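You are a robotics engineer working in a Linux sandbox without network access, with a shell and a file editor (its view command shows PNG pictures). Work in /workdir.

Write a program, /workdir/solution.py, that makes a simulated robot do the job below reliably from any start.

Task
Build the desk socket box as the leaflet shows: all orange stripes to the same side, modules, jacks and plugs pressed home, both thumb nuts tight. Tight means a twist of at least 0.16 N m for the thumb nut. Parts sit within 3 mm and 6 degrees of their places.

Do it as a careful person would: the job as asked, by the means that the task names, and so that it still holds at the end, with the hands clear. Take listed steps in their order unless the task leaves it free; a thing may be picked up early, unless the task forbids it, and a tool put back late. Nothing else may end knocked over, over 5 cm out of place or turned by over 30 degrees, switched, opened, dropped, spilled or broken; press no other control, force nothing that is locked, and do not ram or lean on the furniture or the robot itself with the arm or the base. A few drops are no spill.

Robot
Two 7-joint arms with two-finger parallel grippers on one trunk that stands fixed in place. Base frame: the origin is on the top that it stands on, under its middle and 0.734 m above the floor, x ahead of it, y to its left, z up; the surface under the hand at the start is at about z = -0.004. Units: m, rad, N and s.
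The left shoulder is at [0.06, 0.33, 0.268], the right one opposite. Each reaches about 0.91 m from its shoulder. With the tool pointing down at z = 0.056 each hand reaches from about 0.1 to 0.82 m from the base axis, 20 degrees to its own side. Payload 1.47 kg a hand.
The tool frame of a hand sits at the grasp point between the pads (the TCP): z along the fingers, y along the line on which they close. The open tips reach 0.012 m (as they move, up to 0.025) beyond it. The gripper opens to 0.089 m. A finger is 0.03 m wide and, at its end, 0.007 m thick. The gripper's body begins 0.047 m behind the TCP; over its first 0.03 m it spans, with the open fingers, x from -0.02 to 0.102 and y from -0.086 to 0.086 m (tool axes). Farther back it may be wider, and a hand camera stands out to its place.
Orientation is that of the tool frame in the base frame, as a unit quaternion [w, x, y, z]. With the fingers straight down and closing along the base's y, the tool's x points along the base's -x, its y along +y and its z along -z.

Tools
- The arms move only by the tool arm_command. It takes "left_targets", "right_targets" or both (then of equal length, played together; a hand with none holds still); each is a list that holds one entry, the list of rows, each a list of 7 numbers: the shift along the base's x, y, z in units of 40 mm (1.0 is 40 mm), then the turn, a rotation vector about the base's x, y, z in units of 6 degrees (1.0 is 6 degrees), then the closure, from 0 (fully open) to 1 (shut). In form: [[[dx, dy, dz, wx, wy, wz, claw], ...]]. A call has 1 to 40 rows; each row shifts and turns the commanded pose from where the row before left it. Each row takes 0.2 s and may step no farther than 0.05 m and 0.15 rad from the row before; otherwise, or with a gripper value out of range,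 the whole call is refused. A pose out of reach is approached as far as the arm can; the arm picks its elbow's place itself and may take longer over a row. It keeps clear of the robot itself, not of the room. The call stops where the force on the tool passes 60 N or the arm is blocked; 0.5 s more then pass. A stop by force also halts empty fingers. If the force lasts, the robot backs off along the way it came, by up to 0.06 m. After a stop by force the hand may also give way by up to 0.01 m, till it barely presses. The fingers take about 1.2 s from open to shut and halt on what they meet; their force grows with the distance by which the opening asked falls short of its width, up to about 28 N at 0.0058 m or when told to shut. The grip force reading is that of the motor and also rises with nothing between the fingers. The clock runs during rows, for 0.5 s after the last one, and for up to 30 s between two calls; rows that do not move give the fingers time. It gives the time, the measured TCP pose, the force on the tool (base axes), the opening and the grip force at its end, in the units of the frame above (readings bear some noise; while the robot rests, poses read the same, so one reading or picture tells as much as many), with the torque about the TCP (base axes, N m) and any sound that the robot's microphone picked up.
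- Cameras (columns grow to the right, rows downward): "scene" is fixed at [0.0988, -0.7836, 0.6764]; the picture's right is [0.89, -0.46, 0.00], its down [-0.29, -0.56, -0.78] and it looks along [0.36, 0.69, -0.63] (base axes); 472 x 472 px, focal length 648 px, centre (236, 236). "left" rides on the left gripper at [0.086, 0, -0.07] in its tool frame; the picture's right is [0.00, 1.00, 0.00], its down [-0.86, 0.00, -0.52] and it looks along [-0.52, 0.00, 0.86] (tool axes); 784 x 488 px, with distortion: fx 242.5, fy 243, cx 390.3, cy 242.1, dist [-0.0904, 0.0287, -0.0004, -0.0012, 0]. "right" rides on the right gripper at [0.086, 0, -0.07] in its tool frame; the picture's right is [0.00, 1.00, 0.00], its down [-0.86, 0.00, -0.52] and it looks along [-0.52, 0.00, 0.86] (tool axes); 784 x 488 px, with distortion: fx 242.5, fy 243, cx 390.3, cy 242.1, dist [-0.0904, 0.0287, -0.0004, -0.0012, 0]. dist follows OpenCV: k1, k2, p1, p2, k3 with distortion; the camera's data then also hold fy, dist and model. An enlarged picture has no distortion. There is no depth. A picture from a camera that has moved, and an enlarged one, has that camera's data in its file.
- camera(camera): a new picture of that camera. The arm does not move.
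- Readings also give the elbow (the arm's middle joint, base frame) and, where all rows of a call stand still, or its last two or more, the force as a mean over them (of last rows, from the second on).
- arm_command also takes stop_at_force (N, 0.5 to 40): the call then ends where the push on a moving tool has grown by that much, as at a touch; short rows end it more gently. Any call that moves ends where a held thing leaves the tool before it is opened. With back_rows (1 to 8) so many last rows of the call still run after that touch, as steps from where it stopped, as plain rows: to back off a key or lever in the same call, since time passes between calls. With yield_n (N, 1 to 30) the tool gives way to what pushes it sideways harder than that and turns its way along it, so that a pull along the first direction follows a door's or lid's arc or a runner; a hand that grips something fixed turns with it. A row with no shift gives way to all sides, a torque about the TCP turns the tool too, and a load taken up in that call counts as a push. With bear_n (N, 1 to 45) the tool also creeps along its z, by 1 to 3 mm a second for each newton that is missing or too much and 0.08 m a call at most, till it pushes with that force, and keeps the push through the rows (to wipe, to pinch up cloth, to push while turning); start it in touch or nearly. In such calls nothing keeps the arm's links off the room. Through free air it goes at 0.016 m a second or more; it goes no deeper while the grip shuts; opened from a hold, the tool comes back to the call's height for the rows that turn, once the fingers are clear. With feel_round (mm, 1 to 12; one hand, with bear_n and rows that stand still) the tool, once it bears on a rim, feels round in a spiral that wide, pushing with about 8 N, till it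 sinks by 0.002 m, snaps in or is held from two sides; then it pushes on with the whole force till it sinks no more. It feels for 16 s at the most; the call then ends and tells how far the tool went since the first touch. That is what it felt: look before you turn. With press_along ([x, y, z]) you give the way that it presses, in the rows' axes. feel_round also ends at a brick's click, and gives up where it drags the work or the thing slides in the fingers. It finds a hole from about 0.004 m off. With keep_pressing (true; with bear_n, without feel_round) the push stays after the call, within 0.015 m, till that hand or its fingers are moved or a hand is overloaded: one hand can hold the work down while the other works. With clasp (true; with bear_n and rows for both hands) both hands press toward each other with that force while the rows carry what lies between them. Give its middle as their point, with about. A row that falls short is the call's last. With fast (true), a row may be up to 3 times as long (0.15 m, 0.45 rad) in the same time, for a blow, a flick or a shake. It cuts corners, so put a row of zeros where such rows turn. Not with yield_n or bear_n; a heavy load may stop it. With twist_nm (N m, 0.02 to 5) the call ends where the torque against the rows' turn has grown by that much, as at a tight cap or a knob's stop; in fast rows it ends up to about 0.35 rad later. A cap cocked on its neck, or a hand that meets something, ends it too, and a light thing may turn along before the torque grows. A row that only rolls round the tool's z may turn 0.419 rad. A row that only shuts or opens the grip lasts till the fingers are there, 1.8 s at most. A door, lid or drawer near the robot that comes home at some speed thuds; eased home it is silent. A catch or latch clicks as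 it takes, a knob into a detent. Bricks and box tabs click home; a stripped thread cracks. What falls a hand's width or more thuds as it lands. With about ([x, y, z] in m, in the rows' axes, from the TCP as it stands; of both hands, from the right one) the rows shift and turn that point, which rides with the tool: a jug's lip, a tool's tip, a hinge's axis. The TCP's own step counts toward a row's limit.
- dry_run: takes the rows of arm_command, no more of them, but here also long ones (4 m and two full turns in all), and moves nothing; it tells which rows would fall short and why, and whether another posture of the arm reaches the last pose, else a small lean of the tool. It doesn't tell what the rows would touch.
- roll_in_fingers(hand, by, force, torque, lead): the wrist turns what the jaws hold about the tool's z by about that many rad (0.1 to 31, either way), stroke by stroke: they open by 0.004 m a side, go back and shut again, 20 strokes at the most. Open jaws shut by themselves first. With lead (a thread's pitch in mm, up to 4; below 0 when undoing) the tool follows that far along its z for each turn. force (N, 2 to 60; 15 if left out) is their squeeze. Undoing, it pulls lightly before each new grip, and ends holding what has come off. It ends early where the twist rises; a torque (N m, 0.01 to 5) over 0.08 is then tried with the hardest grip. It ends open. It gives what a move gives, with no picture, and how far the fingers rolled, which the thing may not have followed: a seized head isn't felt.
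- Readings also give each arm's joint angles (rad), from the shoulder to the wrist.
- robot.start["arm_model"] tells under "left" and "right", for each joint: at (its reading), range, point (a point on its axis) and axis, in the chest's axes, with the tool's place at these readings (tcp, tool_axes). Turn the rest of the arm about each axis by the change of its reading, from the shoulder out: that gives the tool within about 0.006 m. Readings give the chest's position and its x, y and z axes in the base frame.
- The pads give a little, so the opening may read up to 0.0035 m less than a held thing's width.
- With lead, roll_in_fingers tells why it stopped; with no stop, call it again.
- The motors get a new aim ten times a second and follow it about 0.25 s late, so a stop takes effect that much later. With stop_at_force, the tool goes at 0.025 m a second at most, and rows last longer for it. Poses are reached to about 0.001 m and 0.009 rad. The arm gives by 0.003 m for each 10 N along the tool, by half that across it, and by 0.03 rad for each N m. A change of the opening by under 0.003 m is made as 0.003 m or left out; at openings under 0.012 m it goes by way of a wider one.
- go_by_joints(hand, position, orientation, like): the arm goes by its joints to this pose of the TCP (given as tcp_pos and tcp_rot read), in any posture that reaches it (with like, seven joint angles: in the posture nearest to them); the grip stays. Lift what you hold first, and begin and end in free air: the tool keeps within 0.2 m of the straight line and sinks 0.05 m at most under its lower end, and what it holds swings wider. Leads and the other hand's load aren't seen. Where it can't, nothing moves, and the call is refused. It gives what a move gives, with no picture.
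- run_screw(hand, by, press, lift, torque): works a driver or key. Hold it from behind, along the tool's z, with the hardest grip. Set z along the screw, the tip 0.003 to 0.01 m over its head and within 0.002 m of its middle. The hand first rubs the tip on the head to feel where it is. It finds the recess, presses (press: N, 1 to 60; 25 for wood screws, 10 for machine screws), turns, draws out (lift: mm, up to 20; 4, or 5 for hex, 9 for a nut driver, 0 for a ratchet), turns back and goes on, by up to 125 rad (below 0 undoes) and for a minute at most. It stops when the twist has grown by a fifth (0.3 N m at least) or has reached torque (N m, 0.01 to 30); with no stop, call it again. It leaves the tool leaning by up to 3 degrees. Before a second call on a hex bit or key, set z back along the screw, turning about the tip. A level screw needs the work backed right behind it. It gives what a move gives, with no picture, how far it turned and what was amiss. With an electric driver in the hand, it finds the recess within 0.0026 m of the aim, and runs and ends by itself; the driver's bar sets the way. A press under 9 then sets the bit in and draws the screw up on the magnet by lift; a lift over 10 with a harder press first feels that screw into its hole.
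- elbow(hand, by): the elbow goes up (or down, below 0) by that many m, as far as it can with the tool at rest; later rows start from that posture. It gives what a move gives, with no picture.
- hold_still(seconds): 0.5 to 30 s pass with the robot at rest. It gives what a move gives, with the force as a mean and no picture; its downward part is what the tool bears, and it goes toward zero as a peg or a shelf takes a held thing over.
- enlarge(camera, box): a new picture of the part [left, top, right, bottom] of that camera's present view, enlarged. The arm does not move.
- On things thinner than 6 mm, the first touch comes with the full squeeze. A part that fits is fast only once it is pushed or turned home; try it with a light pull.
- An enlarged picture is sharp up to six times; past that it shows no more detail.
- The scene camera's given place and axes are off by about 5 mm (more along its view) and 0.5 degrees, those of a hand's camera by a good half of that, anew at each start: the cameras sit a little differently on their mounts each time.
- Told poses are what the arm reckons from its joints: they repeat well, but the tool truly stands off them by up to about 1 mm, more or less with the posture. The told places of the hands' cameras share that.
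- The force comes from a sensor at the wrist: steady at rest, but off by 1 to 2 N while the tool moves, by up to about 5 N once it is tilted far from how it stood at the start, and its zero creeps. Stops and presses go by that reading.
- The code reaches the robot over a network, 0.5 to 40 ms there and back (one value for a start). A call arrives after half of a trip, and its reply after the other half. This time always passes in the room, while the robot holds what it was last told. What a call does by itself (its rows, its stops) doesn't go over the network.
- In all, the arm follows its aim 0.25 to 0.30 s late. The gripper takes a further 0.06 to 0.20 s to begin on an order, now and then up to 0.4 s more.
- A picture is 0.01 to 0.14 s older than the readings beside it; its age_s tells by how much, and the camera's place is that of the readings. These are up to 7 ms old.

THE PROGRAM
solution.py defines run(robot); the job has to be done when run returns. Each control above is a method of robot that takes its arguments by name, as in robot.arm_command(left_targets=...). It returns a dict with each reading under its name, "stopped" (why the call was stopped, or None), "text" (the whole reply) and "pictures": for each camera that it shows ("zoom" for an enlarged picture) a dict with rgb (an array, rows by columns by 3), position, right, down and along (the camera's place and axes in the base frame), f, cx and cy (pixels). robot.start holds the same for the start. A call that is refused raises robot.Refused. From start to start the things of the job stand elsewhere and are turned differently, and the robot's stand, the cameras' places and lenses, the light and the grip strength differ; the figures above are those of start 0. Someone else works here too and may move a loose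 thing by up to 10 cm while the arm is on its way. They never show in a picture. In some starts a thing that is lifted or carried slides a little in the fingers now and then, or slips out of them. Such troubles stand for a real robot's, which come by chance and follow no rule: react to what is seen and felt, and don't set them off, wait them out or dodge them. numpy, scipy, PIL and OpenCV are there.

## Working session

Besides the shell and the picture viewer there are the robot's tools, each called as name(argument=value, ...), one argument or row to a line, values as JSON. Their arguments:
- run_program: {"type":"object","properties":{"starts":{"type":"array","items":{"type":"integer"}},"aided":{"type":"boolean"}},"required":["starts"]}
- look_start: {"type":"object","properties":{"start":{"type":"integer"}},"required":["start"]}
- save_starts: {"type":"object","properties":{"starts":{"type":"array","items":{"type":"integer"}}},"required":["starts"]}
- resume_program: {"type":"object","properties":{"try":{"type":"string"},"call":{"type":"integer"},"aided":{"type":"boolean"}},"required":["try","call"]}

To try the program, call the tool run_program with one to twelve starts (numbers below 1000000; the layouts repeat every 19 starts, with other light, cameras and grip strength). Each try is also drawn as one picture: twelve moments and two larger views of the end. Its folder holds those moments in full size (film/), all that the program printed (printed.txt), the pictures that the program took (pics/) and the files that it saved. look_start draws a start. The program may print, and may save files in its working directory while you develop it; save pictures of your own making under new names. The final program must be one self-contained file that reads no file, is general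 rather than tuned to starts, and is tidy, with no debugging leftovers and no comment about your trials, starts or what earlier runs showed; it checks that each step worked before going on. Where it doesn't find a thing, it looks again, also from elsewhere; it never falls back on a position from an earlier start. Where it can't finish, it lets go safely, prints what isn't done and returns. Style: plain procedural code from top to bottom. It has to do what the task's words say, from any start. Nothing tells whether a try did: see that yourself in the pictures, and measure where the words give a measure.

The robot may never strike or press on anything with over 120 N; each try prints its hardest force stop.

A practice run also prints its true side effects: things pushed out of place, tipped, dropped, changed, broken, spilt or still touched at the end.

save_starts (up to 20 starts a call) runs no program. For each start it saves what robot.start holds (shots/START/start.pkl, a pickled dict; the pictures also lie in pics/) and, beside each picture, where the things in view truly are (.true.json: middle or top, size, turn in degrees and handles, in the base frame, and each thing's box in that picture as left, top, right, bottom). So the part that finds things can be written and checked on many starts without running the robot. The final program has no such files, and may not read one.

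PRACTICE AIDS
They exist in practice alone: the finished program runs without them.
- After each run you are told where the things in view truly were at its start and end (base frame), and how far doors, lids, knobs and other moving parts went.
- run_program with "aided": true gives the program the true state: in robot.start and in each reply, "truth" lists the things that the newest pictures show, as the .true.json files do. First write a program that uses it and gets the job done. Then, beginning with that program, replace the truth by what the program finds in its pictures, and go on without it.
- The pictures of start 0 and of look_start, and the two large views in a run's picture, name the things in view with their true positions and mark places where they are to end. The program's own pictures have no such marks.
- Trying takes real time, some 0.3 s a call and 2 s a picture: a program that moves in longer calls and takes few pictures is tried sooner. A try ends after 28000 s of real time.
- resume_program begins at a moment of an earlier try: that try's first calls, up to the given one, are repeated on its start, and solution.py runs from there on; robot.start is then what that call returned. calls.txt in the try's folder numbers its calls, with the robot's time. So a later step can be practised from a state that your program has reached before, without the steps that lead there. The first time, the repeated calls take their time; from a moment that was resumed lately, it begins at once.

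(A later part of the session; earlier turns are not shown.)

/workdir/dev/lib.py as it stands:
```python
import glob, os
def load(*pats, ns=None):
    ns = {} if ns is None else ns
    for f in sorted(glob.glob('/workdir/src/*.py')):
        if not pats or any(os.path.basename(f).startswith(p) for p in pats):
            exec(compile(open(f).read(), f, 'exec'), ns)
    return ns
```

```bash
cd /workdir; cat src/70_plan* src/80_handle*
```

```text
# ---------------------------------------------------------------- choosing grasps

SPARE = 0.012  # how much wider than a part the fingers come down on it
RELAY = 2.0  # the cost of putting a part down to take it anew


def grasps_across(part, closing, box):
    """Poses of the tool that close along an axis on a box of a part, each with its width, its flaws and its direction."""
    width, face = np.abs(closing) @ (box[1] - box[0]), box * (1 - np.abs(closing))
    cover, area = grid(*face, np.ptp(face, axis=0).max() / 16) - face.mean(0), np.prod(box[1] - box[0]) / width
    first, sideways = X if closing[2] else -Z, np.linspace(-10, 10, 9 if part.name == "thumb nut" else 5) * MM
    for angle in np.arange(0, 360, 5) * DEG:
        axes = turn(closing * angle) @ np.column_stack([np.cross(closing, first), closing, first])
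        points = cover @ axes
        shifts, depths = (v.ravel() for v in np.meshgrid(sideways, points[:, 2].min() + np.r_[4:13:1.5, 14:30:3] * MM))
        held = (np.abs(points[:, 0] - shifts[:, None]) < 0.014) & (np.abs(points[:, 2] - depths[:, None] + 0.019) < 0.018)
        share = held / np.maximum(held.sum(1, keepdims=True), 1)
        middles = share @ points
        leverage = np.sqrt(np.maximum(share @ (points ** 2).sum(1) - (middles ** 2).sum(1), 1e-12))
        aside = np.linalg.norm((middles @ axes.T + face.mean(0) - part.shape["middle"])[:, :2], axis=1)
        flaws = (3 * MM / leverage) ** 2 + 20e-6 / (held.mean(1) * area + 1e-9) + (aside / 0.012) ** 2 + (shifts / 0.025) ** 2 + (depths / 0.06) ** 2
        places = np.column_stack([shifts, 0 * shifts, depths - tip_of(width)]) @ axes.T + face.mean(0) + np.abs(closing) * box.mean(0)
        yield [(pose(axes, place), width, flaw) for place, flaw in zip(places, flaws) if flaw < 3]


def grasps_of(part):
    """Many poses of the tool on a part; those of a group differ only by a shift."""
    if part.kind.grasps is None:
        box = part.shape["boxes"][part.kind.grip]
        ways_to_close = [(X, box), (Y, box)]
        if part.name == "thumb nut":
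            ways_to_close = [(Y, np.array([(-3.2, -12.1, 6), (3.2, 12.1, 14)]) * MM)]
        if part.name in JACKS:
            ways_to_close.append((Z, np.array([part.shape["boxes"][0, 0], (*part.shape["boxes"][0, 1, :2], box[1, 2])])))
        groups = [group for closing, box in ways_to_close for sign in (-1, 1) for group in grasps_across(part, sign * closing, box)]
        found = [(*grasp, i) for i, group in enumerate(groups) for grasp in group]
        part.kind.grasps = Record(**dict(zip(("poses", "widths", "flaws", "groups"), map(np.array, zip(*found)))))
    return part.kind.grasps


def some_of(grasps, chosen):
    return Record(**{key: values[chosen] for key, values in vars(grasps).items()})


def alike(part, t):
    """The poses in which a part looks the same as in t."""
    return np.array([t @ pose(turn(Z * 2 * np.pi * i / part.kind.turns)) for i in range(part.kind.turns)])


def heights(tools, widths):
    """How high the lowest point of the shut hand is at each pose."""
    lowest = np.zeros(len(tools))
    for width in np.unique(widths):
        middles, radii = hand_balls(width)
        same = widths == width
        lowest[same] = (tools[same, 2, :3] @ middles.T - radii - 2 * MM * (radii > 0.01)).min(1) + tools[same, 2, 3]
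    return lowest - 2.2 * MM * np.abs(2 * tools[:, 2, 0] * tools[:, 2, 2])


def hold_costs(cell, part, poses, grasps, spare=SPARE, ease=8 * MM):
    """What it costs each arm to hold a part at each of some poses by each grasp; without end where it can't."""
    costs = np.full((len(poses), 2, len(grasps.poses)), np.inf)
    upward = np.einsum("ni,gij->ngj", poses[:, 2, :3], grasps.poses[:, :3, :3])
    n, g = np.nonzero((upward[..., 2] < -0.05) & (np.abs(upward[..., 1]) < 0.3))
    above = heights(poses[n] @ grasps.poses[g], grasps.widths[g]) > cell.desk + 2.5 * MM
    n, g = n[above], g[above]
    tools, gap = poses[n] @ grasps.poses[g], np.zeros(len(n))
    boxes = obstacles(cell, part)
    tall = [box for box in boxes if apply(box[0], box[1][1])[2] > 0.09]
    for width in np.unique(grasps.widths[g]):
        same = grasps.widths[g] == width
        checks = ((0, width, boxes), (0, width + spare, boxes), (0.04, width + spare, tall), (0.085, width + spare, tall))
        gap[same] = np.min([hand_gaps(shifted(tools[same], Z * rise), opening, some, ease) for rise, opening, some in checks], 0)
    n, g, tools, gap = (v[gap > 0] for v in (n, g, tools, gap))
    if len(n):
        _, first, group = np.unique(n * 10 ** 6 + grasps.groups[g], return_index=True, return_inverse=True)
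        for side, arm in enumerate(cell.arms):
            q, slack = joints_for(arm, tools[first])
            lifted, slack_lifted = joints_for(arm, shifted(tools[first], Z * 0.085), q)
            other = parked_solids(other_of(cell, arm))
            apart = np.min([arm_gaps(arm, q, boxes + other + [desk_top(cell, 0)]), arm_gaps(arm, lifted, tall + other),
                            *[hand_gaps(shifted(tools[first], Z * rise), WIDEST, other, 0.05) for rise in (0, 0.1)]], 0)
            room = np.minimum(gap * 8 * MM / ease, apart[group] - 5 * MM)
            lean = np.arccos(np.clip(-tools[:, 2, 2], -1, 1))
            costs[n, side, g] = strain(np.minimum(slack, slack_lifted)[group], room) + lean ** 2 + (1 - apart[group] / 0.05) + misgiving(arm, tools)
    return costs


def free_spots(cell, part, count):
    """Poses by chance in which a part could rest in the open, well within the desk."""
    places = grid((0.13, -0.47, 0), (0.52, 0.37, 0), 0.015) + Z * (cell.desk + 0.01)
    size = np.linalg.norm(part.shape["hi"] - part.shape["lo"]) / 2
    room = room_at(places, obstacles(cell, part) + cell.reserved, size + 0.06) - size
    chance = np.clip(room - 0.012, 1e-6, None) ** 3
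    rests = part.shape["rests"]
    likely = np.array([1 + 6 * (t[2, 2] > 0.99) + 6 * (abs(t[2, :3] @ part.kind.lies) > 0.9) for t in rests])
    picks = zip(cell.dice.choice(places, count, p=chance / chance.sum()), cell.dice.choice(len(rests), count, p=likely / likely.sum()))
    spots = []
    for place, i in picks:
        t = pose(turn(Z * cell.dice.uniform(0, 2 * np.pi))) @ rests[i]
        spots.append(shifted(t, (place - apply(t, part.shape["middle"])) * (1, 1, 0) + Z * cell.desk))
    return np.array(spots)


def seat_costs(cell, part, seats, grasps):
    """The costs of bringing a part to each of the seats; an upright hand, or else one with its camera on top, sees them best."""
    camera_side = grasps.poses[:, 2, 0]
    slant = np.where(camera_side > 0, 2.5, 12) * camera_side ** 2 + 1.5 * np.abs(camera_side)
    costs = hold_costs(cell, part, shifted(seats, Z * part.kind.proud), grasps, 6 * MM, 3 * MM)
    if part.name == "thumb nut":  # an upright hand turns it on through the next two of its like poses
        slant = np.where(np.abs(camera_side) < 1e-4, 0, np.inf)
        costs = np.max([np.roll(costs, i, 0) for i in range(3)], 0)
    return costs + slant + grasps.flaws


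def plan_move(cell, part, seats):
    """The next move of a part on its best way to one of the seats, at once or by a spot on the desk; without seats, its best grasp."""
    grasps, starts = grasps_of(part), alike(part, part.pose)
    here = hold_costs(cell, part, starts, grasps) + grasps.flaws
    goals, there = (seats, seat_costs(cell, part, seats, grasps)) if len(seats) else (starts, here)
    onward = there
    if len(seats) and (here.min(0) + there.min(0)).min() > RELAY + there.min() + 1.0:
        fits = [heights(t @ grasps.poses, grasps.widths) > 3 * MM for t in part.shape["rests"]]
        order = np.argsort(grasps.flaws + np.minimum(here.min((0, 1)), 9) + np.minimum(there.min((0, 1)), 9))
        marks = np.column_stack([grasps.groups, *fits, np.isfinite(here).any((0, 1)), np.isfinite(there).any((0, 1))])
        few = order[np.unique(marks[order], axis=0, return_index=True)[1]]
        grasps, here, there = some_of(grasps, few), here[..., few], there[..., few]
        spots = free_spots(cell, part, 150)
        costs, onward = hold_costs(cell, part, spots, grasps), there
        for _ in range(3):
            from_spots = (costs + grasps.flaws + onward.min(0)).min((1, 2))
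            onward = np.vstack([there, costs + RELAY + from_spots[:, None, None]])
        goals = np.vstack([seats, spots])
    total = here.min(0) + onward.min(0)
    side, g = np.unravel_index(np.argmin(total), total.shape)
    log("plan", part.name, total[side, g], "direct", (here.min(0) + there.min(0)).min(), "here", here.min(), "there", there.min())  # dev
    if np.isinf(total[side, g]):
        raise Setback("found no way to carry the %s" % part.name)
    goal = np.argmin(onward[:, side, g])
    return Record(arm=cell.arms[side], start=starts[np.argmin(here[:, side, g])], grasp=grasps.poses[g], width=grasps.widths[g],
                  goal=goals[goal], seat=goal if goal < len(seats) else None)


def spot_for_load(cell, arm):
    """Where the held part is best put down as it sits in the fingers; if need be, it is let go a little over the desk."""
    grasp = Record(poses=inverse(arm.in_hand)[None], widths=np.array([arm.width]), groups=np.zeros(1, int))
    spots = free_spots(cell, arm.held, 600)
    costs = np.min([hold_costs(cell, arm.held, shifted(spots, Z * lift), grasp)[:, cell.arms.index(arm), 0] + 600 * lift
                    for lift in (0, 5 * MM, 15 * MM)], 0)
    if np.isinf(costs.min()):
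        raise Setback("found no place to put the %s down" % arm.held.name)
    return spots[np.argmin(costs + 2 * np.linalg.norm(spots[:, :3, 3] - arm.tool[:3, 3], axis=1))]
# ---------------------------------------------------------------- picking up and putting down

def around(shape, t, margin):
    return apply(t, corners(shape["lo"] - margin, shape["hi"] + margin))


def descend(cell, arm, target, force, slowly=6 * MM):
    """Moves the tool over the target and down to it, the last bit slowly, or till it touches something."""
    over = shifted(target, Z * max(arm.tool[2, 3] - target[2, 3] - 2 * MM, 0))
    near = shifted(target, Z * min(slowly, over[2, 3] - target[2, 3]))
    rows = rows_through(arm.tool, [over, near], arm.opening, 5 * MM) + rows_through(near, [target], arm.opening, 1.5 * MM)
    return command(cell, arm, rows, stop_at_force=force)


def rise(cell, arm, height):
    return glide(cell, arm, shifted(arm.tool, Z * min(height, 6 * MM)), shifted(arm.tool, Z * height), stride=0.015)


def nearest_alike(part, t, wanted):
    """Pose t, or one in which the part looks the same, nearest to the wanted pose."""
    return min(alike(part, t), key=lambda other: off_by(other, wanted))


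def inspect(cell, arm, part):
    """Looks closely at a part on the desk and at its surroundings; it has to be there, and be what it seemed."""
    middle = centre_of(part)
    take_in(cell, view_of(cell, arm, middle + corners((-0.07, -0.07, 0), (0.07, 0.07, 0))))
    if part.pose is None or np.linalg.norm(centre_of(part) - middle) > 0.02:
        raise Setback("the %s isn't where it was" % part.name)
    view = view_of(cell, arm, around(part.shape, part.pose, 8 * MM))
    judge_paints(cell, view, part)
    names = [part.name] + [name for family in (MODULES, JACKS) if part.name in family for name in family if name != part.name]
    flat, t = rated_fit(view, part.shape, settled(cell, part.shape, part.pose), (3 * MM, 3 * MM, 1 * MM, 0, 0, 5 * DEG), 0.5)
    tilted, leaning = rated_fit(view, part.shape, t, (3 * MM, 3 * MM, 3 * MM, 8 * DEG, 8 * DEG, 5 * DEG), 0.5)
    rating, name, t = best_turned(view, names, leaning if tilted > flat + 0.2 else t, (2 * MM, 2 * MM, 0, 0, 0, 3 * DEG), 0.5)
    log("inspect", part.name, "->", name, rating, flat, tilted, (t[:3, 3] - part.pose[:3, 3]) / MM, turn_between(part.pose, t) / DEG)  # dev
    if name != part.name or rating < 0.8 * SURE:
        lose(part)
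        raise Setback("the %s isn't what it seemed" % part.name)
    part.pose, part.rating = t, rating


def look_at_load(cell, arm):
    """Finds how the held part sits in the fingers; it counts as having slid only where that fits the picture much better."""
    part, middle = arm.held, apply(arm.in_hand, arm.held.shape["middle"])
    view = view_of(cell, arm, around(part.shape, arm.tool @ arm.in_hand, 8 * MM))
    view["camera"] = arm.camera
    set_screens(view, [(np.eye(4), box) for box in hand_screens(arm.width)])
    span = np.array([4 * MM, 0.8 * MM, 4 * MM, 1.5 * DEG, 6 * DEG, 1.5 * DEG])
    t, share = fit_pose(view, part.shape, arm.in_hand, 0.3 * span, (0.15 * MM, 0.1 * MM, 0.15 * MM, 0.2 * DEG, 0.2 * DEG, 0.1 * DEG))
    slides = [np.array([x * MM, 0, z * MM, 0, angle * DEG, 0]) for x, z in ((0, 0), (0, 7), (-6, 3), (6, 3)) for angle in (-11, 0, 11)]
    slid, better = max((fit_pose(view, part.shape, nudged(arm.in_hand, slide, middle), span, 0.4 * span) for slide in slides),
                       key=lambda fit: fit[1] - 3 * off_by(fit[0], t))
    log("load", part.name, share, (apply(t, part.shape["middle"]) - middle) / MM, turn_between(arm.in_hand, t) / DEG, "or", better, (apply(slid, part.shape["middle"]) - middle) / MM, turn_between(arm.in_hand, slid)[1] / DEG)  # dev
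    if better > share + 0.15 + 3 * off_by(slid, t):
        log("SLID")  # dev
        t, share = slid, better
    if share < 0.4:
        raise Setback("can't see how the %s sits in the fingers" % part.name)
    arm.in_hand = nearest_alike(part, t, arm.in_hand)


def pick(cell, part, move):
    """Takes a part from the desk by the planned grasp."""
    arm, tool = move.arm, move.start @ move.grasp
    lowest = heights(tool[None], np.array([move.width]))[0]
    reach(cell, arm, shifted(tool, Z * (max(top_of(part.shape, part.pose) + 0.012, cell.desk + 0.048) - lowest)), move.width + SPARE)
    inspect(cell, arm, part)
    start = nearest_alike(part, part.pose, move.start)
    tool = start @ move.grasp
    if off_by(start, move.start) > 0.035 or hand_gaps(tool[None], move.width + SPARE, obstacles(cell, part))[0] < -1 * MM:
        raise Setback("the %s needs another grasp" % part.name)
    arrived(arm, descend(cell, arm, tool, 6), tool, 3.5 * MM)
    set_opening(cell, arm, 0)
    log("gripped", part.name, arm.width / MM, "of", move.width / MM, "off", (arm.tool[:3, 3] - tool[:3, 3]) / MM, turn_between(tool, arm.tool) / DEG, arm.force, DEV["reply"][arm.hand + "_grip_force"])  # dev
    if not -4.5 * MM < arm.width - move.width < 1.5 * MM:
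        lose(part)
        raise Setback("the fingers missed the %s" % part.name)
    arm.held, arm.in_hand, arm.grip_width = part, inverse(arm.tool) @ start, arm.width
    arm.in_hand = nudged(arm.in_hand, np.r_[0, -apply(arm.in_hand, move.grasp[:3, 3])[1], 0, np.cross(arm.in_hand[:3, :3] @ move.grasp[:3, 1], Y)], np.zeros(3))
    lose(part)
    if rise(cell, arm, 0.05)["stopped"]:
        raise Setback("the %s didn't come up" % part.name)
    look_at_load(cell, arm)


def let_go(cell, arm, spare):
    """Opens the fingers by a little and draws them up off the part, which stays as it is."""
    part = arm.held
    part.pose, part.rating, arm.held = arm.tool @ arm.in_hand, SURE, None
    set_opening(cell, arm, min(arm.width + 1.5 * MM + spare, WIDEST))
    rise(cell, arm, max(top_of(part.shape, part.pose) + 0.012 - heights(arm.tool[None], np.array([arm.width]))[0], 0.012))


def put_down(cell, arm, spot):
    """Sets the held part down on the desk in this pose."""
    part = arm.held
    reach(cell, arm, shifted(spot, Z * 0.05) @ inverse(arm.in_hand))
    look_at_load(cell, arm)
    take_in(cell, view_of(cell, arm, apply(spot, part.shape["middle"]) + corners((-0.06, -0.06, 0), (0.06, 0.06, 0))))
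    tool, boxes = spot @ inverse(arm.in_hand), solids(cell)
    if min(hand_gaps(tool[None], arm.width + SPARE, boxes)[0], load_gaps(tool[None], part.shape, arm.in_hand, boxes)[0]) < -1 * MM:
        raise Setback("there is no room to put the %s down" % part.name)
    descend(cell, arm, shifted(tool, -Z * 3 * MM), 3, 7 * MM)
    log("put down", part.name, (arm.tool[2, 3] - tool[2, 3]) / MM, arm.force)  # dev
    if arm.tool[2, 3] > tool[2, 3] + 0.018:
        raise Setback("something lies where the %s was to be put down" % part.name)
    let_go(cell, arm, SPARE)
    part.pose = shifted(part.pose, Z * (cell.desk - bottom_of(part.shape, part.pose)))


# ---------------------------------------------------------------- seating and pressing

FIRMEST = 47  # N, more than any push fit takes


def look_at_seat(cell, arm, seat, *ignore):
    """Fixes the housing's pose from a close picture of what is round a seat."""
    housing, middle = cell.housing, seat[:3, 3] * (1, 1, 0) + Z * 0.05
    at_end = abs(middle[0]) > 0.15
    view = view_of(cell, arm, apply(housing.pose, middle + corners((-0.04, -0.036, -0.05 * at_end), (0.04, 0.036, 0))))
    screen_off(cell, view, housing, *seated_parts(cell), *ignore)
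    shape, guess = dict(assembly(cell, *ignore), middle=middle, spacing=2.5 * MM), shifted(housing.pose, Z * (cell.desk - housing.pose[2, 3]))
    t, share = fit_pose(view, shape, guess, (5 * MM, 5 * MM, 0.7 * MM, 0, 0, 1.5 * DEG), (4 * MM, 4 * MM, 0.4 * MM, 0, 0, 1 * DEG))
    log("seat seen", share, (apply(t, middle) - apply(guess, middle)) / MM, turn_between(housing.pose, t)[2] / DEG)  # dev
    if share < 0.4:
        housing.rating = SURE
        raise Setback("the housing isn't where it was")
    move_housing(cell, t)
    return view


def over_seat(cell, arm, seat, height, outward=0.0):
    """The pose of the tool that holds its part this high over the seat."""
    return cell.housing.pose @ seat @ pose(place=(outward, 0, height)) @ inverse(arm.in_hand)


def height_over(cell, arm, seat):
    return (arm.tool @ arm.in_hand)[2, 3] - (cell.housing.pose @ seat)[2, 3]


def line_up(cell, arm, seat):
    """Brings the held part just over where it enters, checking both by sight."""
    entry = arm.held.kind.entry
    reach(cell, arm, over_seat(cell, arm, seat, entry + 0.014))
    for _ in range(3):
        look_at_load(cell, arm)
        look_at_seat(cell, arm, seat)
        if off_by(arm.tool, over_seat(cell, arm, seat, entry + 0.014)) < 3.5 * MM:
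            break
        travel(cell, arm, over_seat(cell, arm, seat, entry + 0.014))
    room = hand_gaps(over_seat(cell, arm, seat, arm.held.kind.proud)[None], arm.width + 3 * MM, obstacles(cell))[0]
    if room < -1.5 * MM:
        raise Setback("the %s sits badly in the fingers" % arm.held.name)
    glide(cell, arm, *[over_seat(cell, arm, seat, entry + height) for height in (9 * MM, 3.5 * MM)], stride=2 * MM, stop_at_force=8)


def insert(cell, arm, seat):
    """Lowers the held part into its seat, feeling for the hole where it meets a rim; tells whether it may be let go."""
    kind = arm.held.kind
    stages = [(kind.entry + 1.5 * MM, 0), (kind.entry - 4 * MM, 0), (kind.proud, 0)]
    if arm.held.name == "end cap":  # a cap keeps outward on its stud to pass the housing's edge
        stages[2:] = [(kind.entry - 6 * MM, 1 * MM), (kind.entry - 12 * MM, 1 * MM), (kind.entry - 20 * MM, 0), (-2 * MM, 0)]
    log("lined up", (inverse(cell.housing.pose @ seat) @ arm.tool @ arm.in_hand)[:3, 3] / MM, turn_between(cell.housing.pose @ seat, arm.tool @ arm.in_hand) / DEG, "lean", np.arccos(-arm.tool[2, 2]) / DEG)  # dev
    glide(cell, arm, *[over_seat(cell, arm, seat, *stage) for stage in stages], stride=1.6 * MM, stop_at_force=12)
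    log("inserted", (inverse(cell.housing.pose @ seat) @ arm.tool @ arm.in_hand)[:3, 3] / MM, arm.force)  # dev
    for force in (14, 20, 26):
        height = height_over(cell, arm, seat)
        if height < kind.guided:
            break
        if force > 14 and height > kind.entry - 3 * MM:
            stay(cell, arm, 3, bear_n=10, feel_round=3, press_along=[0, 0, -1])
            log("felt", (inverse(cell.housing.pose @ seat) @ arm.tool @ arm.in_hand)[:3, 3] / MM, arm.force)  # dev
        else:
            nudge(cell, arm, Z * (stages[-1][0] - height - 0.4 * MM * (force - 10)), 1.6 * MM, stop_at_force=force)
            log("pushed", (inverse(cell.housing.pose @ seat) @ arm.tool @ arm.in_hand)[:3, 3] / MM, arm.force)  # dev
    return height_over(cell, arm, seat) < kind.guided


def press_poses(part):
    """Poses of the tool whose finger tips stand on the middle of a part's top; on the switch they stand either side of the rocker."""
    top = part.shape["boxes"][part.kind.grip, 1, 2] if part.name in MODULES else part.shape["hi"][2]
    width, yaws = (0.028, (90, 270)) if part.name == "switch module" else (0.0, range(0, 360, 30))
    stances = [(0, 0), (0, -6), (0, 6)] + [(lean, -12.5 * np.sign(lean)) for lean in (-40, -30, -20, -10, 10, 20, 30)]
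    found = [(pose(turn(Z * yaw * DEG) @ DOWN @ turn(Y * lean * DEG), Z * (top + 3.5 * MM)) @ pose(place=(-x * MM, 0, 3.5 * MM - tip_of(width))),
              width, 0.01 * x ** 2 + 0.5 * (yaw % 90 > 0)) for yaw in yaws for lean, x in stances]
    poses, widths, flaws = map(np.array, zip(*found))
    return Record(poses=poses, widths=widths, flaws=flaws, groups=np.arange(len(poses)))


def push_till_snap(cell, arm, unloaded):
    """Pushes down, harder and harder till a snap is heard or the force is spent, and eases off.
    The arm gives outward under the load, so it is steered back all the while."""
    start, pushed, snaps = arm.tool[:3, 3], np.zeros(3), cell.heard.count("snap")
    inward = unit((arm.shoulder - start) * (1, 1, 0))
    for _ in range(12):
        force = arm.force - unloaded
        if force[2] > FIRMEST or cell.heard.count("snap") > snaps:
            break
        step = (start - arm.tool[:3, 3] + force * 0.5 * MM) * (1, 1, 0) + (0.2 * inward - Z) * 4.5 * MM
        if arm.opening:  # loaded fingers are left as they stand
            arm.opening = arm.width
        pushed = (pushed + step) * (not nudge(cell, arm, step, 1.3 * MM)["stopped"])
        log("pressed", (arm.tool[:3, 3] - start) / MM, arm.force - unloaded, arm.width / MM, pushed / MM, pushed @ inward / MM)  # dev
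    nudge(cell, arm, Z * 4 * MM * (not arm.held) + Z * (arm.tool[2, 3] - start[2]) - pushed, 6 * MM)


def press(cell, part):
    """Presses a part home with the finger tips, and then feels that it has stayed down."""
    presses, home = press_poses(part), cell.housing.pose @ part.seat
    costs = hold_costs(cell, part, home[None], presses, 0, 2 * MM)[0] + presses.flaws + part.setbacks * cell.dice.random(len(presses.poses))
    costs += [[3 * off_by(arm.tool, home @ t) for t in presses.poses] for arm in cell.arms]
    side, best = np.unravel_index(np.argmin(costs), costs.shape)
    if np.isinf(costs[side, best]):
        raise Setback("found no way to press the %s" % part.name)
    arm, tool = cell.arms[side], home @ presses.poses[best]
    reach(cell, arm, shifted(tool, Z * (part.kind.entry + 4 * MM)), presses.widths[best])
    unloaded = arm.force
    for pushes in range(4):
        descend(cell, arm, shifted(tool, -Z * 6 * MM), 4, 0.016)
        proud = arm.tool[2, 3] - tool[2, 3]
        log("press touch", (arm.tool[:3, 3] - tool[:3, 3]) / MM, arm.force - unloaded)  # dev
        part.home = -3 * MM < proud < 2.2 * MM if "snap" in cell.heard else pushes > 1 and abs(proud) < 1 * MM
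        if part.home or proud < -3 * MM or pushes == 3:
            break
        push_till_snap(cell, arm, unloaded)
    rise(cell, arm, 0.02)
    if proud < -3 * MM:
        lose(part)
    if not part.home:
        raise Setback("the %s isn't home" % part.name)
```

```bash
cd /workdir; cat src/85_nuts* src/87_room* src/90_job*; cat dev/ins.py; cat dev/data.py; cat dev/ed.py
```

```text
# ---------------------------------------------------------------- the thumb nuts

NUT_GRIP = 4.5 * MM  # how far down a nut the finger tips take it
NUT_OPENING = 0.031
TWIST = 0.28  # N m, with a reserve over the 0.16 asked for
LEAD = 1 * MM
START_TURN = 60 * DEG


def turning_pose(cell, seat, yaw, shift, height):
    """The tool on a nut at this height over its seat, shifted along the fingers' width."""
    level_of_tool = seat[:3, 3] + Z * (max(height, 0.5 * MM) + SHAPES["thumb nut"]["hi"][2] - NUT_GRIP + tip_of(0.024))
    return cell.housing.pose @ pose(turn(Z * yaw) @ DOWN, level_of_tool) @ pose(place=X * shift)


def longest_stroke(cell, nut, seat):
    """The arm, the shift and the yaws of the longest clockwise stroke in which the hand keeps off everything."""
    yaws, found = -np.arange(0, 360, 5) * DEG, []
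    for shift in (0, -9 * MM, 9 * MM):
        tools = np.array([turning_pose(cell, seat, yaw, shift, 0) for yaw in yaws])
        grasps = Record(poses=tools, widths=np.full(len(yaws), 0.024), groups=np.arange(len(yaws)))
        for arm, costs in zip(cell.arms, hold_costs(cell, nut, pose()[None], grasps, NUT_OPENING - 0.024, 1 * MM)[0]):
            for first, yaw in enumerate(yaws):
                free = np.roll(costs, -first)[:49]
                steps = (np.logical_and.accumulate(free < 3).sum() - 1) // 6 * 6
                found += [(steps - free[:steps + 1].mean() - 200 * abs(shift), arm, shift, yaw + yaws[:steps + 1])] * bool(steps > 0)
    if not found:
        raise Setback("there is no room to turn the nut")
    return max(found, key=lambda stroke: stroke[0])[1:]


def nut_height(cell, arm, nut, seat):
    """Sees how high the nut stands on its stud."""
    view = look_at_seat(cell, arm, seat, nut)
    screen_off(cell, view, nut, cell.housing, *[part for part in cell.parts if part.name == "end cap"])
    home = cell.housing.pose @ seat
    guesses = [home @ pose(turn(Z * yaw * DEG), Z * height * MM) for yaw in (0, 10, 20) for height in (1, 5)]
    t, share = max((fit_pose(view, nut.shape, guess, (1 * MM, 1 * MM, 3 * MM, 0, 0, 6 * DEG), (0.2 * MM, 0.2 * MM, 0.01, 0, 0, 0.3)) for guess in guesses), key=lambda fit: fit[1])
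    log("nut seen", share, (inverse(home) @ t)[:3, 3] / MM, turn_between(home, t)[2] / DEG % 30)  # dev
    if share < 0.45:
        lose(nut)
        raise Setback("the nut isn't on its stud")
    nut.pose = t
    return t[2, 3] - home[2, 3]


def start_nut(cell, arm, seat):
    """Sets the held nut on its stud and turns it under a light push; tells whether it then stands a pull."""
    glide(cell, arm, *[over_seat(cell, arm, seat, height) for height in (10 * MM, 2 * MM)], stride=1.3 * MM, stop_at_force=5)
    log("nut touch", (inverse(cell.housing.pose @ seat) @ arm.tool @ arm.in_hand)[:3, 3] / MM)  # dev
    if height_over(cell, arm, seat) > arm.held.kind.guided:
        stay(cell, arm, 3, bear_n=6, feel_round=3, press_along=[0, 0, -1])
        log("nut felt", (inverse(cell.housing.pose @ seat) @ arm.tool @ arm.in_hand)[:3, 3] / MM)  # dev
    unloaded, axis = arm.force, (arm.tool @ arm.in_hand)[:3, 3]
    glide(cell, arm, *[nudged(arm.tool, np.r_[0, 0, -3 * MM, 0, 0, -angle], axis) for angle in np.linspace(0, START_TURN, 8)], stride=1.6 * MM)
    nudge(cell, arm, Z * 6 * MM, 1.6 * MM)
    pull = unloaded[2] - arm.force[2]
    log("nut pull", pull, (inverse(cell.housing.pose @ seat) @ arm.tool @ arm.in_hand)[:3, 3] / MM)  # dev
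    nudge(cell, arm, -Z * 3 * MM, 1.6 * MM)
    return pull > 2


def tighten(cell, nut):
    """Screws a started nut down stroke by stroke, till it has twice stood up to the full twist."""
    seat = nut.seat
    arm, shift, yaws = longest_stroke(cell, nut, seat)
    log("strokes", arm.hand, shift, yaws[[0, -1]] / DEG)  # dev
    reach(cell, arm, turning_pose(cell, seat, yaws[0], shift, 0.02), NUT_OPENING)
    height, stands, unseen = 0.0, 0, np.inf
    for _ in range(int(10 * 2 * np.pi / np.ptp(yaws))):
        if unseen > 6 or stands:
            height, unseen = nut_height(cell, arm, nut, seat), 0.0
        if stands == 2:
            break
        poses = [turning_pose(cell, seat, yaw, shift, height - LEAD * (yaws[0] - yaw) / (2 * np.pi)) for yaw in np.arange(yaws[0], yaws[-1] - DEG, -7.5 * DEG)]
        if off_by(arm.tool, poses[0]) > 1.5 * MM:
            glide(cell, arm, poses[0], stride=4 * MM, stop_at_force=6)
        set_opening(cell, arm, 0)
        stopped = glide(cell, arm, *poses[1:], twist_nm=TWIST)["stopped"]
        done = int(np.argmin([off_by(arm.tool, t) for t in poses]))
        log("stroke", done * 7.5, bool(stopped), height / MM, arm.force, arm.moment[2], arm.width / MM, DEV["reply"][arm.hand + "_grip_force"], (arm.tool[:3, 3] - poses[done][:3, 3]) / MM)  # dev
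        stands = (stands * (done < 5) + 1) * bool(stopped)
        height, unseen = height - LEAD * done / 48, unseen + done * 7.5 * DEG
        set_opening(cell, arm, NUT_OPENING)
        back = [turning_pose(cell, seat, yaw, shift, height) for yaw in np.linspace(yaws[0] - done * 7.5 * DEG, yaws[0], done // 3 + 2)[1:]]
        command(cell, arm, rows_through(arm.tool, back, arm.opening, 0.045, 0.44), fast=True)
    log("tightened", stands, height / MM)  # dev
    rise(cell, arm, 0.03)
    nut.home = stands == 2 and height < 1.2 * MM
    if not nut.home:
        raise Setback("the nut isn't tight")
# ---------------------------------------------------------------- making room

def loose_parts(cell):
    return [part for part in cell.parts if part.pose is not None and not part.seated]


def move_aside(cell, part):
    move = plan_move(cell, part, [])
    pick(cell, part, move)
    put_down(cell, move.arm, spot_for_load(cell, move.arm))


def movable_parts(cell):
    """The loose parts that lie on the desk."""
    return [part for part in loose_parts(cell) if bottom_of(part.shape, part.pose) < cell.desk + 6 * MM]


def clear_round(cell, part):
    """Moves one of the nearer neighbours of a hemmed-in part aside."""
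    apart = {other: np.linalg.norm(centre_of(other) - centre_of(part)) for other in movable_parts(cell) if other is not part}
    if min(apart.values(), default=1) < 0.13:
        move_aside(cell, min(apart, key=lambda other: apart[other] * cell.dice.uniform(1, 1.5)))


def cramped(cell, poses):
    """By how much the housing, at each of some poses, is too near the robot for an upright hand to work at ease."""
    spine = spread_over(poses, np.linspace(-STUD, STUD, 7)[:, None] * X * MM)
    posts = [(arm.shoulder, 0.26) for arm in cell.arms] + [(np.zeros(3), 0.16)]
    return np.max([radius - np.linalg.norm((spine - post)[..., :2], axis=2).min(1) for post, radius in posts], 0)


def plan_slide(cell):
    """The shortest slide that takes the housing into the open: the poses on its way, and the parts that lie in it."""
    start = cell.housing.pose
    steps = np.array([(x, y, 0, 0, 0, yaw) for x, y, _ in grid((-0.17, -0.17, 0), (0.17, 0.17, 0), 0.02) for yaw in np.arange(-24, 25, 6) * DEG])
    ways = np.array([[nudged(start, step * share, start[:3, 3]) for share in np.linspace(0, 1, 6)] for step in steps])
    ends = spread_over(ways[:, -1], np.array([-0.186 * X, 0.186 * X]))[..., :2]
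    good = (cramped(cell, ways[:, -1]) < 0) & ((ends > (0.05, -0.5)) & (ends < (0.52, 0.4))).all((1, 2))
    steps, ways = steps[good], ways[good]
    balls = np.array([(x, 0, 10, 40) for x in np.linspace(-150, 150, 11)] + [(x, y, 5, 12) for x in (-176, 176) for y in (-28, 28)]) * MM

    def meets(boxes):
        gap = gaps(ways.reshape(-1, 4, 4), balls[:, :3], balls[:, 3], boxes).reshape(len(ways), -1)
        return gap[:, 1:].min(1) < np.minimum(gap[:, 0], 8 * MM)

    movable = movable_parts(cell)
    blocked = np.array([meets([(part.pose, box, 0) for box in part.shape["boxes"]]) for part in movable]).reshape(len(movable), len(ways))
    costs = np.linalg.norm(steps * (1, 1, 0, 0, 0, 0.15), axis=1) + 0.05 * blocked.sum(0)
    costs[meets(solids(cell, cell.housing, *cell.parts))] = np.inf
    if not np.isfinite(costs).any():
        raise Setback("found no better place for the housing")
    best = np.argmin(costs)
    log("slide", steps[best], [part.name for part, hit in zip(movable, blocked[:, best]) if hit])  # dev
    return ways[best], [part for part, hit in zip(movable, blocked[:, best]) if hit]


def slide_housing(cell):
    """Takes the housing by its sides and slides it clear of the robot's feet."""
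    housing, width = cell.housing, 0.066
    poses, in_the_way = plan_slide(cell)
    cell.reserved = [(t, housing.shape["boxes"][0], 0.015) for t in poses]
    for part in in_the_way:
        move_aside(cell, part)
    cell.reserved = []
    found = [pose(turn(Z * yaw) @ DOWN @ turn(Y * lean * DEG), (x * MM, 0, 0.03)) @ pose(place=-Z * tip_of(width))
             for yaw in (0, np.pi) for lean in (-30, -15, 0, 15) for x in range(-96, 97, 24)]
    grasps = Record(poses=np.array(found), widths=np.full(len(found), width), groups=np.arange(len(found)))
    costs = hold_costs(cell, housing, poses, grasps).max(0) + 15 * np.abs(grasps.poses[:, 0, 3])
    side, best = np.unravel_index(np.argmin(costs), costs.shape)
    if np.isinf(costs[side, best]):
        clear_round(cell, housing)
        raise Setback("found no hold on the housing")
    arm, tools = cell.arms[side], poses @ grasps.poses[best]
    reach(cell, arm, shifted(tools[0], Z * 0.05), width + SPARE)
    housing.rating = SURE
    arrived(arm, descend(cell, arm, tools[0], 6), tools[0])
    set_opening(cell, arm, 0)
    glide(cell, arm, *tools[1:], stride=5 * MM, stop_at_force=20)
    log("slid", arm.width, arm.force, off_by(arm.tool, tools[-1]))  # dev
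    move_housing(cell, arm.tool @ inverse(grasps.poses[best]))
    set_opening(cell, arm, width + SPARE)
    rise(cell, arm, 0.05)
# ---------------------------------------------------------------- the job

PATIENCE = 10  # how many setbacks one part may have


def get_bearings(cell):
    """Sees to it that the cameras are calibrated and that the housing's pose is sure; then looks for all the rest."""
    for arm in cell.arms:
        if arm.camera is arm.told_camera:
            park(cell, arm)
            calibrate(cell, arm)
    if cell.leaflet.pose is None:
        find_leaflet(cell)
    if cell.housing.rating < 1:
        search(cell, [cell.housing], 12)
        if cell.housing.pose is None:
            raise Setback("can't find the housing")
        measure_housing(cell)
        search(cell, cell.things, 10)
        log("FOUND", [(t.name, round(float(t.rating), 2)) for t in cell.things])  # dev
        save_state(cell, "survey")  # dev


def free_hands(cell):
    """Draws the hands up out of whatever they were at, and puts down what they hold."""
    for arm in cell.arms:
        if arm.tool[2, 3] < cell.desk + 0.14:
            if not arm.held and arm.width > arm.opening + 2 * MM:
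                set_opening(cell, arm, min(arm.width + 8 * MM, WIDEST))
            if "out of reach" in rise(cell, arm, 0.06)["text"]:
                nudge(cell, arm, 0.08 * unit((0.45, 0.2 * arm.side, 0.3) - arm.tool[:3, 3]), 0.01, stop_at_force=10)
    for arm in cell.arms:
        if arm.held:
            put_down(cell, arm, spot_for_load(cell, arm))


def fetch(cell, part, seat):
    """Gets a part into a hand that can seat it, taking it anew where that is needed; gives the arm and the seat, suitably turned."""
    seats = alike(part, seat)
    for _ in range(6):
        search(cell, [part], 6)
        if part.pose is None:
            raise Setback("can't find the %s" % part.name)
        try:
            move = plan_move(cell, part, cell.housing.pose @ seats)
        except Setback:
            clear_round(cell, part)
            raise
        pick(cell, part, move)
        if move.seat is not None:
            return move.arm, seats[move.seat]
        put_down(cell, move.arm, move.goal)
    raise Setback("can't get a good hold on the %s" % part.name)


def place(cell, part, seat):
    """Brings a part from the desk into its seat, far enough to stay there."""
    arm, seat = fetch(cell, part, seat)
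    for _ in range(3):
        line_up(cell, arm, seat)
        cell.heard = ""
        if start_nut(cell, arm, seat) if part.name == "thumb nut" else insert(cell, arm, seat):
            let_go(cell, arm, 6 * MM)
            part.seated, part.seat = True, seat
            return
        rise(cell, arm, part.kind.entry + 0.014 - height_over(cell, arm, seat))
    raise Setback("the %s didn't go in" % part.name)


def part_for(cell, name, seat):
    """The part that sits in a seat already, or else the nearest loose one of that name."""
    def distance(part):
        if part.seated:
            return -1 if np.allclose(part.seat[:3, 3], seat[:3, 3]) else np.inf
        if part.pose is None or cell.housing.pose is None:
            return 9 + part.setbacks
        return np.linalg.norm(part.pose[:3, 3] - (cell.housing.pose @ seat)[:3, 3]) + 0.3 * part.setbacks
    return min((part for part in cell.parts if part.name == name), key=distance)


def do_step(cell, step):
    """Fits the parts of one of the leaflet's steps; one that gives trouble waits for the others. Tells whether all are home."""
    while True:
        todo = [(part_for(cell, name, seat), seat) for name, seat in step]
        part, seat = min(todo, key=lambda job: (job[0].home, not job[0].seated, job[0].setbacks // 3))
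        if part.home or part.setbacks >= PATIENCE:
            return part.home
        try:
            free_hands(cell)
            get_bearings(cell)
            if cramped(cell, cell.housing.pose[None])[0] > 0.025:
                slide_housing(cell)
                get_bearings(cell)
            log("=====", part.name)  # dev
            if not part.seated:
                place(cell, part, seat)
                save_state(cell, "placed " + part.name)  # dev
            if part.name == "thumb nut":
                tighten(cell, part)
            elif part.name == "end cap":
                part.home = True
            else:
                press(cell, part)
            move_housing(cell, cell.housing.pose)
            for arm in cell.arms:
                arm.failed.clear()
            save_state(cell, "done " + part.name)  # dev
        except (Setback, cell.robot.Refused) as setback:
            log("SETBACK", setback)  # dev
            part.setbacks += 1
            save_state(cell, "setback " + part.name)  # dev


def withdraw(cell):
    """Lets go of everything and takes the hands clear of the work."""
    for _ in range(5):
        try:
            free_hands(cell)
            for arm in cell.arms:
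                park(cell, arm)
            return
        except (Setback, cell.robot.Refused) as setback:
            print("While withdrawing:", setback)


def run(robot):
    cell = new_cell(robot)
    for step in STEPS:
        if not do_step(cell, step):
            break
    dev_end(cell)  # dev
    withdraw(cell)
    undone = [part.name for part in cell.parts if not part.home]
    print("Not done: " + ", ".join(undone) if undone else "The socket box is built.")
exec(open('/workdir/dev/data.py').read())
import re
LOG=[]
def log(*a): LOG.append(a)
def replay(run,n,name,M):
    """inspect() again on pictures n-1 and n"""
    global view_of
    m=M[n-2]; c=offline_cell(0); c.desk=m['desk']; c.housing.rating=c.stand.rating=1
    for t,(_,p) in zip(c.things,m['things']):
        t.pose=p; t.rating=1 if t.kind is None else .7*(p is not None)
        t.seated=t.kind is not None and p is not None and np.abs(apply(inverse(c.housing.pose),p[:3,3])[:2]/(.17,.012)).max()<1
    V=[attach(c,get_view(run,k,M)) for k in (n,n-1)]; mid=onto_level(V[0],V[0]['size'][None]/2,c.desk+0.012)[0]; v=V[0]
    part=min([p for p in c.parts if p.pose is not None and p.name==name],key=lambda p:np.linalg.norm(centre_of(p)-mid))
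    view_of=lambda *a: V.pop(); LOG.clear()
    try: inspect(c,v['arm'],part); err=''
    except Setback as e: err=str(e)
    return err,[l for l in LOG if l[0]=='inspect'],v,part
if __name__=='__main__':
    out={}; ims=[]
    for run in sorted(glob.glob('runs/%s*'%sys.argv[1])):
        M=metas(run)
        for l in open(run+'/log.txt'):
            if ' picture ' in l: n=int(l.split()[2])
            g=re.search(r' inspect (.*) ->',l)
            if g and re.search(sys.argv[2],g[1]):
                err,L,v,part=replay(run,n,g[1],M)
                odd=err or L[0][4]<.55 or L[0][6]>L[0][5]+.2 or np.linalg.norm(L[0][8])>20
                out.setdefault(g[1].split()[-1],[]).append('[%s:%d %s %s]'%(run[-2:],n,err[-12:],L and '%.2f %.2f %.2f %.0f'%(*L[0][4:7],np.linalg.norm(L[0][8]))) if odd else '%.0f'%(100*L[0][4]))
                if odd: im=image(v) if part.pose is None else draw(v,part.shape,part.pose,r=9); cv2.putText(im,str(n),(5,45),0,1.5,(255,0,255),4); ims.append(im)
    for k,o in out.items(): print(k,' '.join(o))
    if ims: sheet(ims[:15],5,.32)
import sys; sys.path.insert(0,'/workdir/dev')
import lib, pickle, time, glob, os; lib.load(ns=globals())
np.set_printoptions(suppress=True,precision=3,linewidth=200)
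def log(*a): pass
def metas(run):
    out=[]
    with open(run+'/views.pkl','rb') as f:
        while True:
            try: out.append(pickle.load(f))
            except EOFError: return out
def get_view(run,n,M=None):
    m=(M or metas(run))[n-1]; v=make_view(dict(m['picture'],rgb=cv2.imread('%s/z/%03d.jpg'%(run,n))[...,::-1]),m['camera'])
    v.update(tool=m['tool'],meta=m); set_screens(v,[(m['tool'],b) for b in hand_screens(m['width'])]); return v
def image(v,gain=None):
    im=v['levels'][0][...,::-1]; return np.clip(im*(gain or 125/np.median(im)),0,255).astype(np.uint8).copy()
def draw(view,shape,t,im=None,col=(0,255,0),r=3):
    if im is None: im=image(view)
    for p in edge_samples(view,shape,t,t[:3,3],shape['spacing']/2)['pixels']: cv2.circle(im,tuple(np.rint(p*4).astype(int)),r,col,-1,cv2.LINE_AA,2)
    return im
def sheet(ims,n,k=1,out='/workdir/v/a.png'):
    ims=[cv2.resize(i,None,fx=k,fy=k,interpolation=cv2.INTER_AREA) for i in ims]
    while len(ims)%n: ims.append(ims[0]*0)
    cv2.imwrite(out,np.vstack([np.hstack(ims[i:i+n]) for i in range(0,len(ims),n)]))
def offline_cell(start):
    st=pickle.load(open(f'/workdir/shots/{start%19}/start.pkl','rb')); c=new_cell(Record(start=st))
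    for a in c.arms: a.q=np.array([-1.08,-0.474,0,2.284,0,1.332,0]); a.tool=tools_at(a,a.q[None])[0]
    return c
def attach(c,v):
    m=v['meta']; a=[a for a in c.arms if a.hand==m['hand']][0]
    for o in c.arms: o.q=np.array([-1.08,-0.474,0,2.284,0,1.332,0]); o.tool=tools_at(o,o.q[None])[0]
    a.q=m['q']; a.tool=m['tool']; a.width=m['width']; v.update(arm=a,width=m['width']); return v
def state(path):
    """offline cell from a saved state"""
    d=pickle.load(open(path,'rb')); c=offline_cell(0); c.desk=d['desk']; c.dice=d['dice']; vars(c).update(d['extra'])
    for o,v in zip(c.things+c.arms,d['things']+d['arms']):
        vars(o).update({k:c.things[x[1]] if isinstance(x,tuple) and x[:1]==('thing',) else x for k,x in v.items() if k not in ('margin',)})
    return c
def state_at(run,t):
    fs=sorted(glob.glob('/workdir/runs/%s/state/*.pkl'%run)); ts=[pickle.load(open(f,'rb'))['t'] for f in fs]
    return state(fs[int(np.argmin(np.abs(np.array(ts)-t)))])
def sub(f,a,b,n=1):
    f=f if '/' in f else [x for x in __import__('glob').glob('/workdir/src/%s*.py'%f)][0]
    s=open(f).read(); assert s.count(a)>=1,(f,a); open(f,'w').write(s.replace(a,b) if n==0 else s.replace(a,b,n))
def redef(f,name,text):
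    """replace top-level function `name` by text"""
    import re
    f=f if '/' in f else [x for x in __import__('glob').glob('/workdir/src/%s*.py'%f)][0]
    s=open(f).read(); m=re.search(r'^def %s\(.*?(?=^\S|\Z)'%name,s,re.S|re.M); assert m,(f,name)
    open(f,'w').write(s[:m.start()]+(text.strip('\n')+'\n\n\n' if text.strip() else '')+s[m.end():])
```

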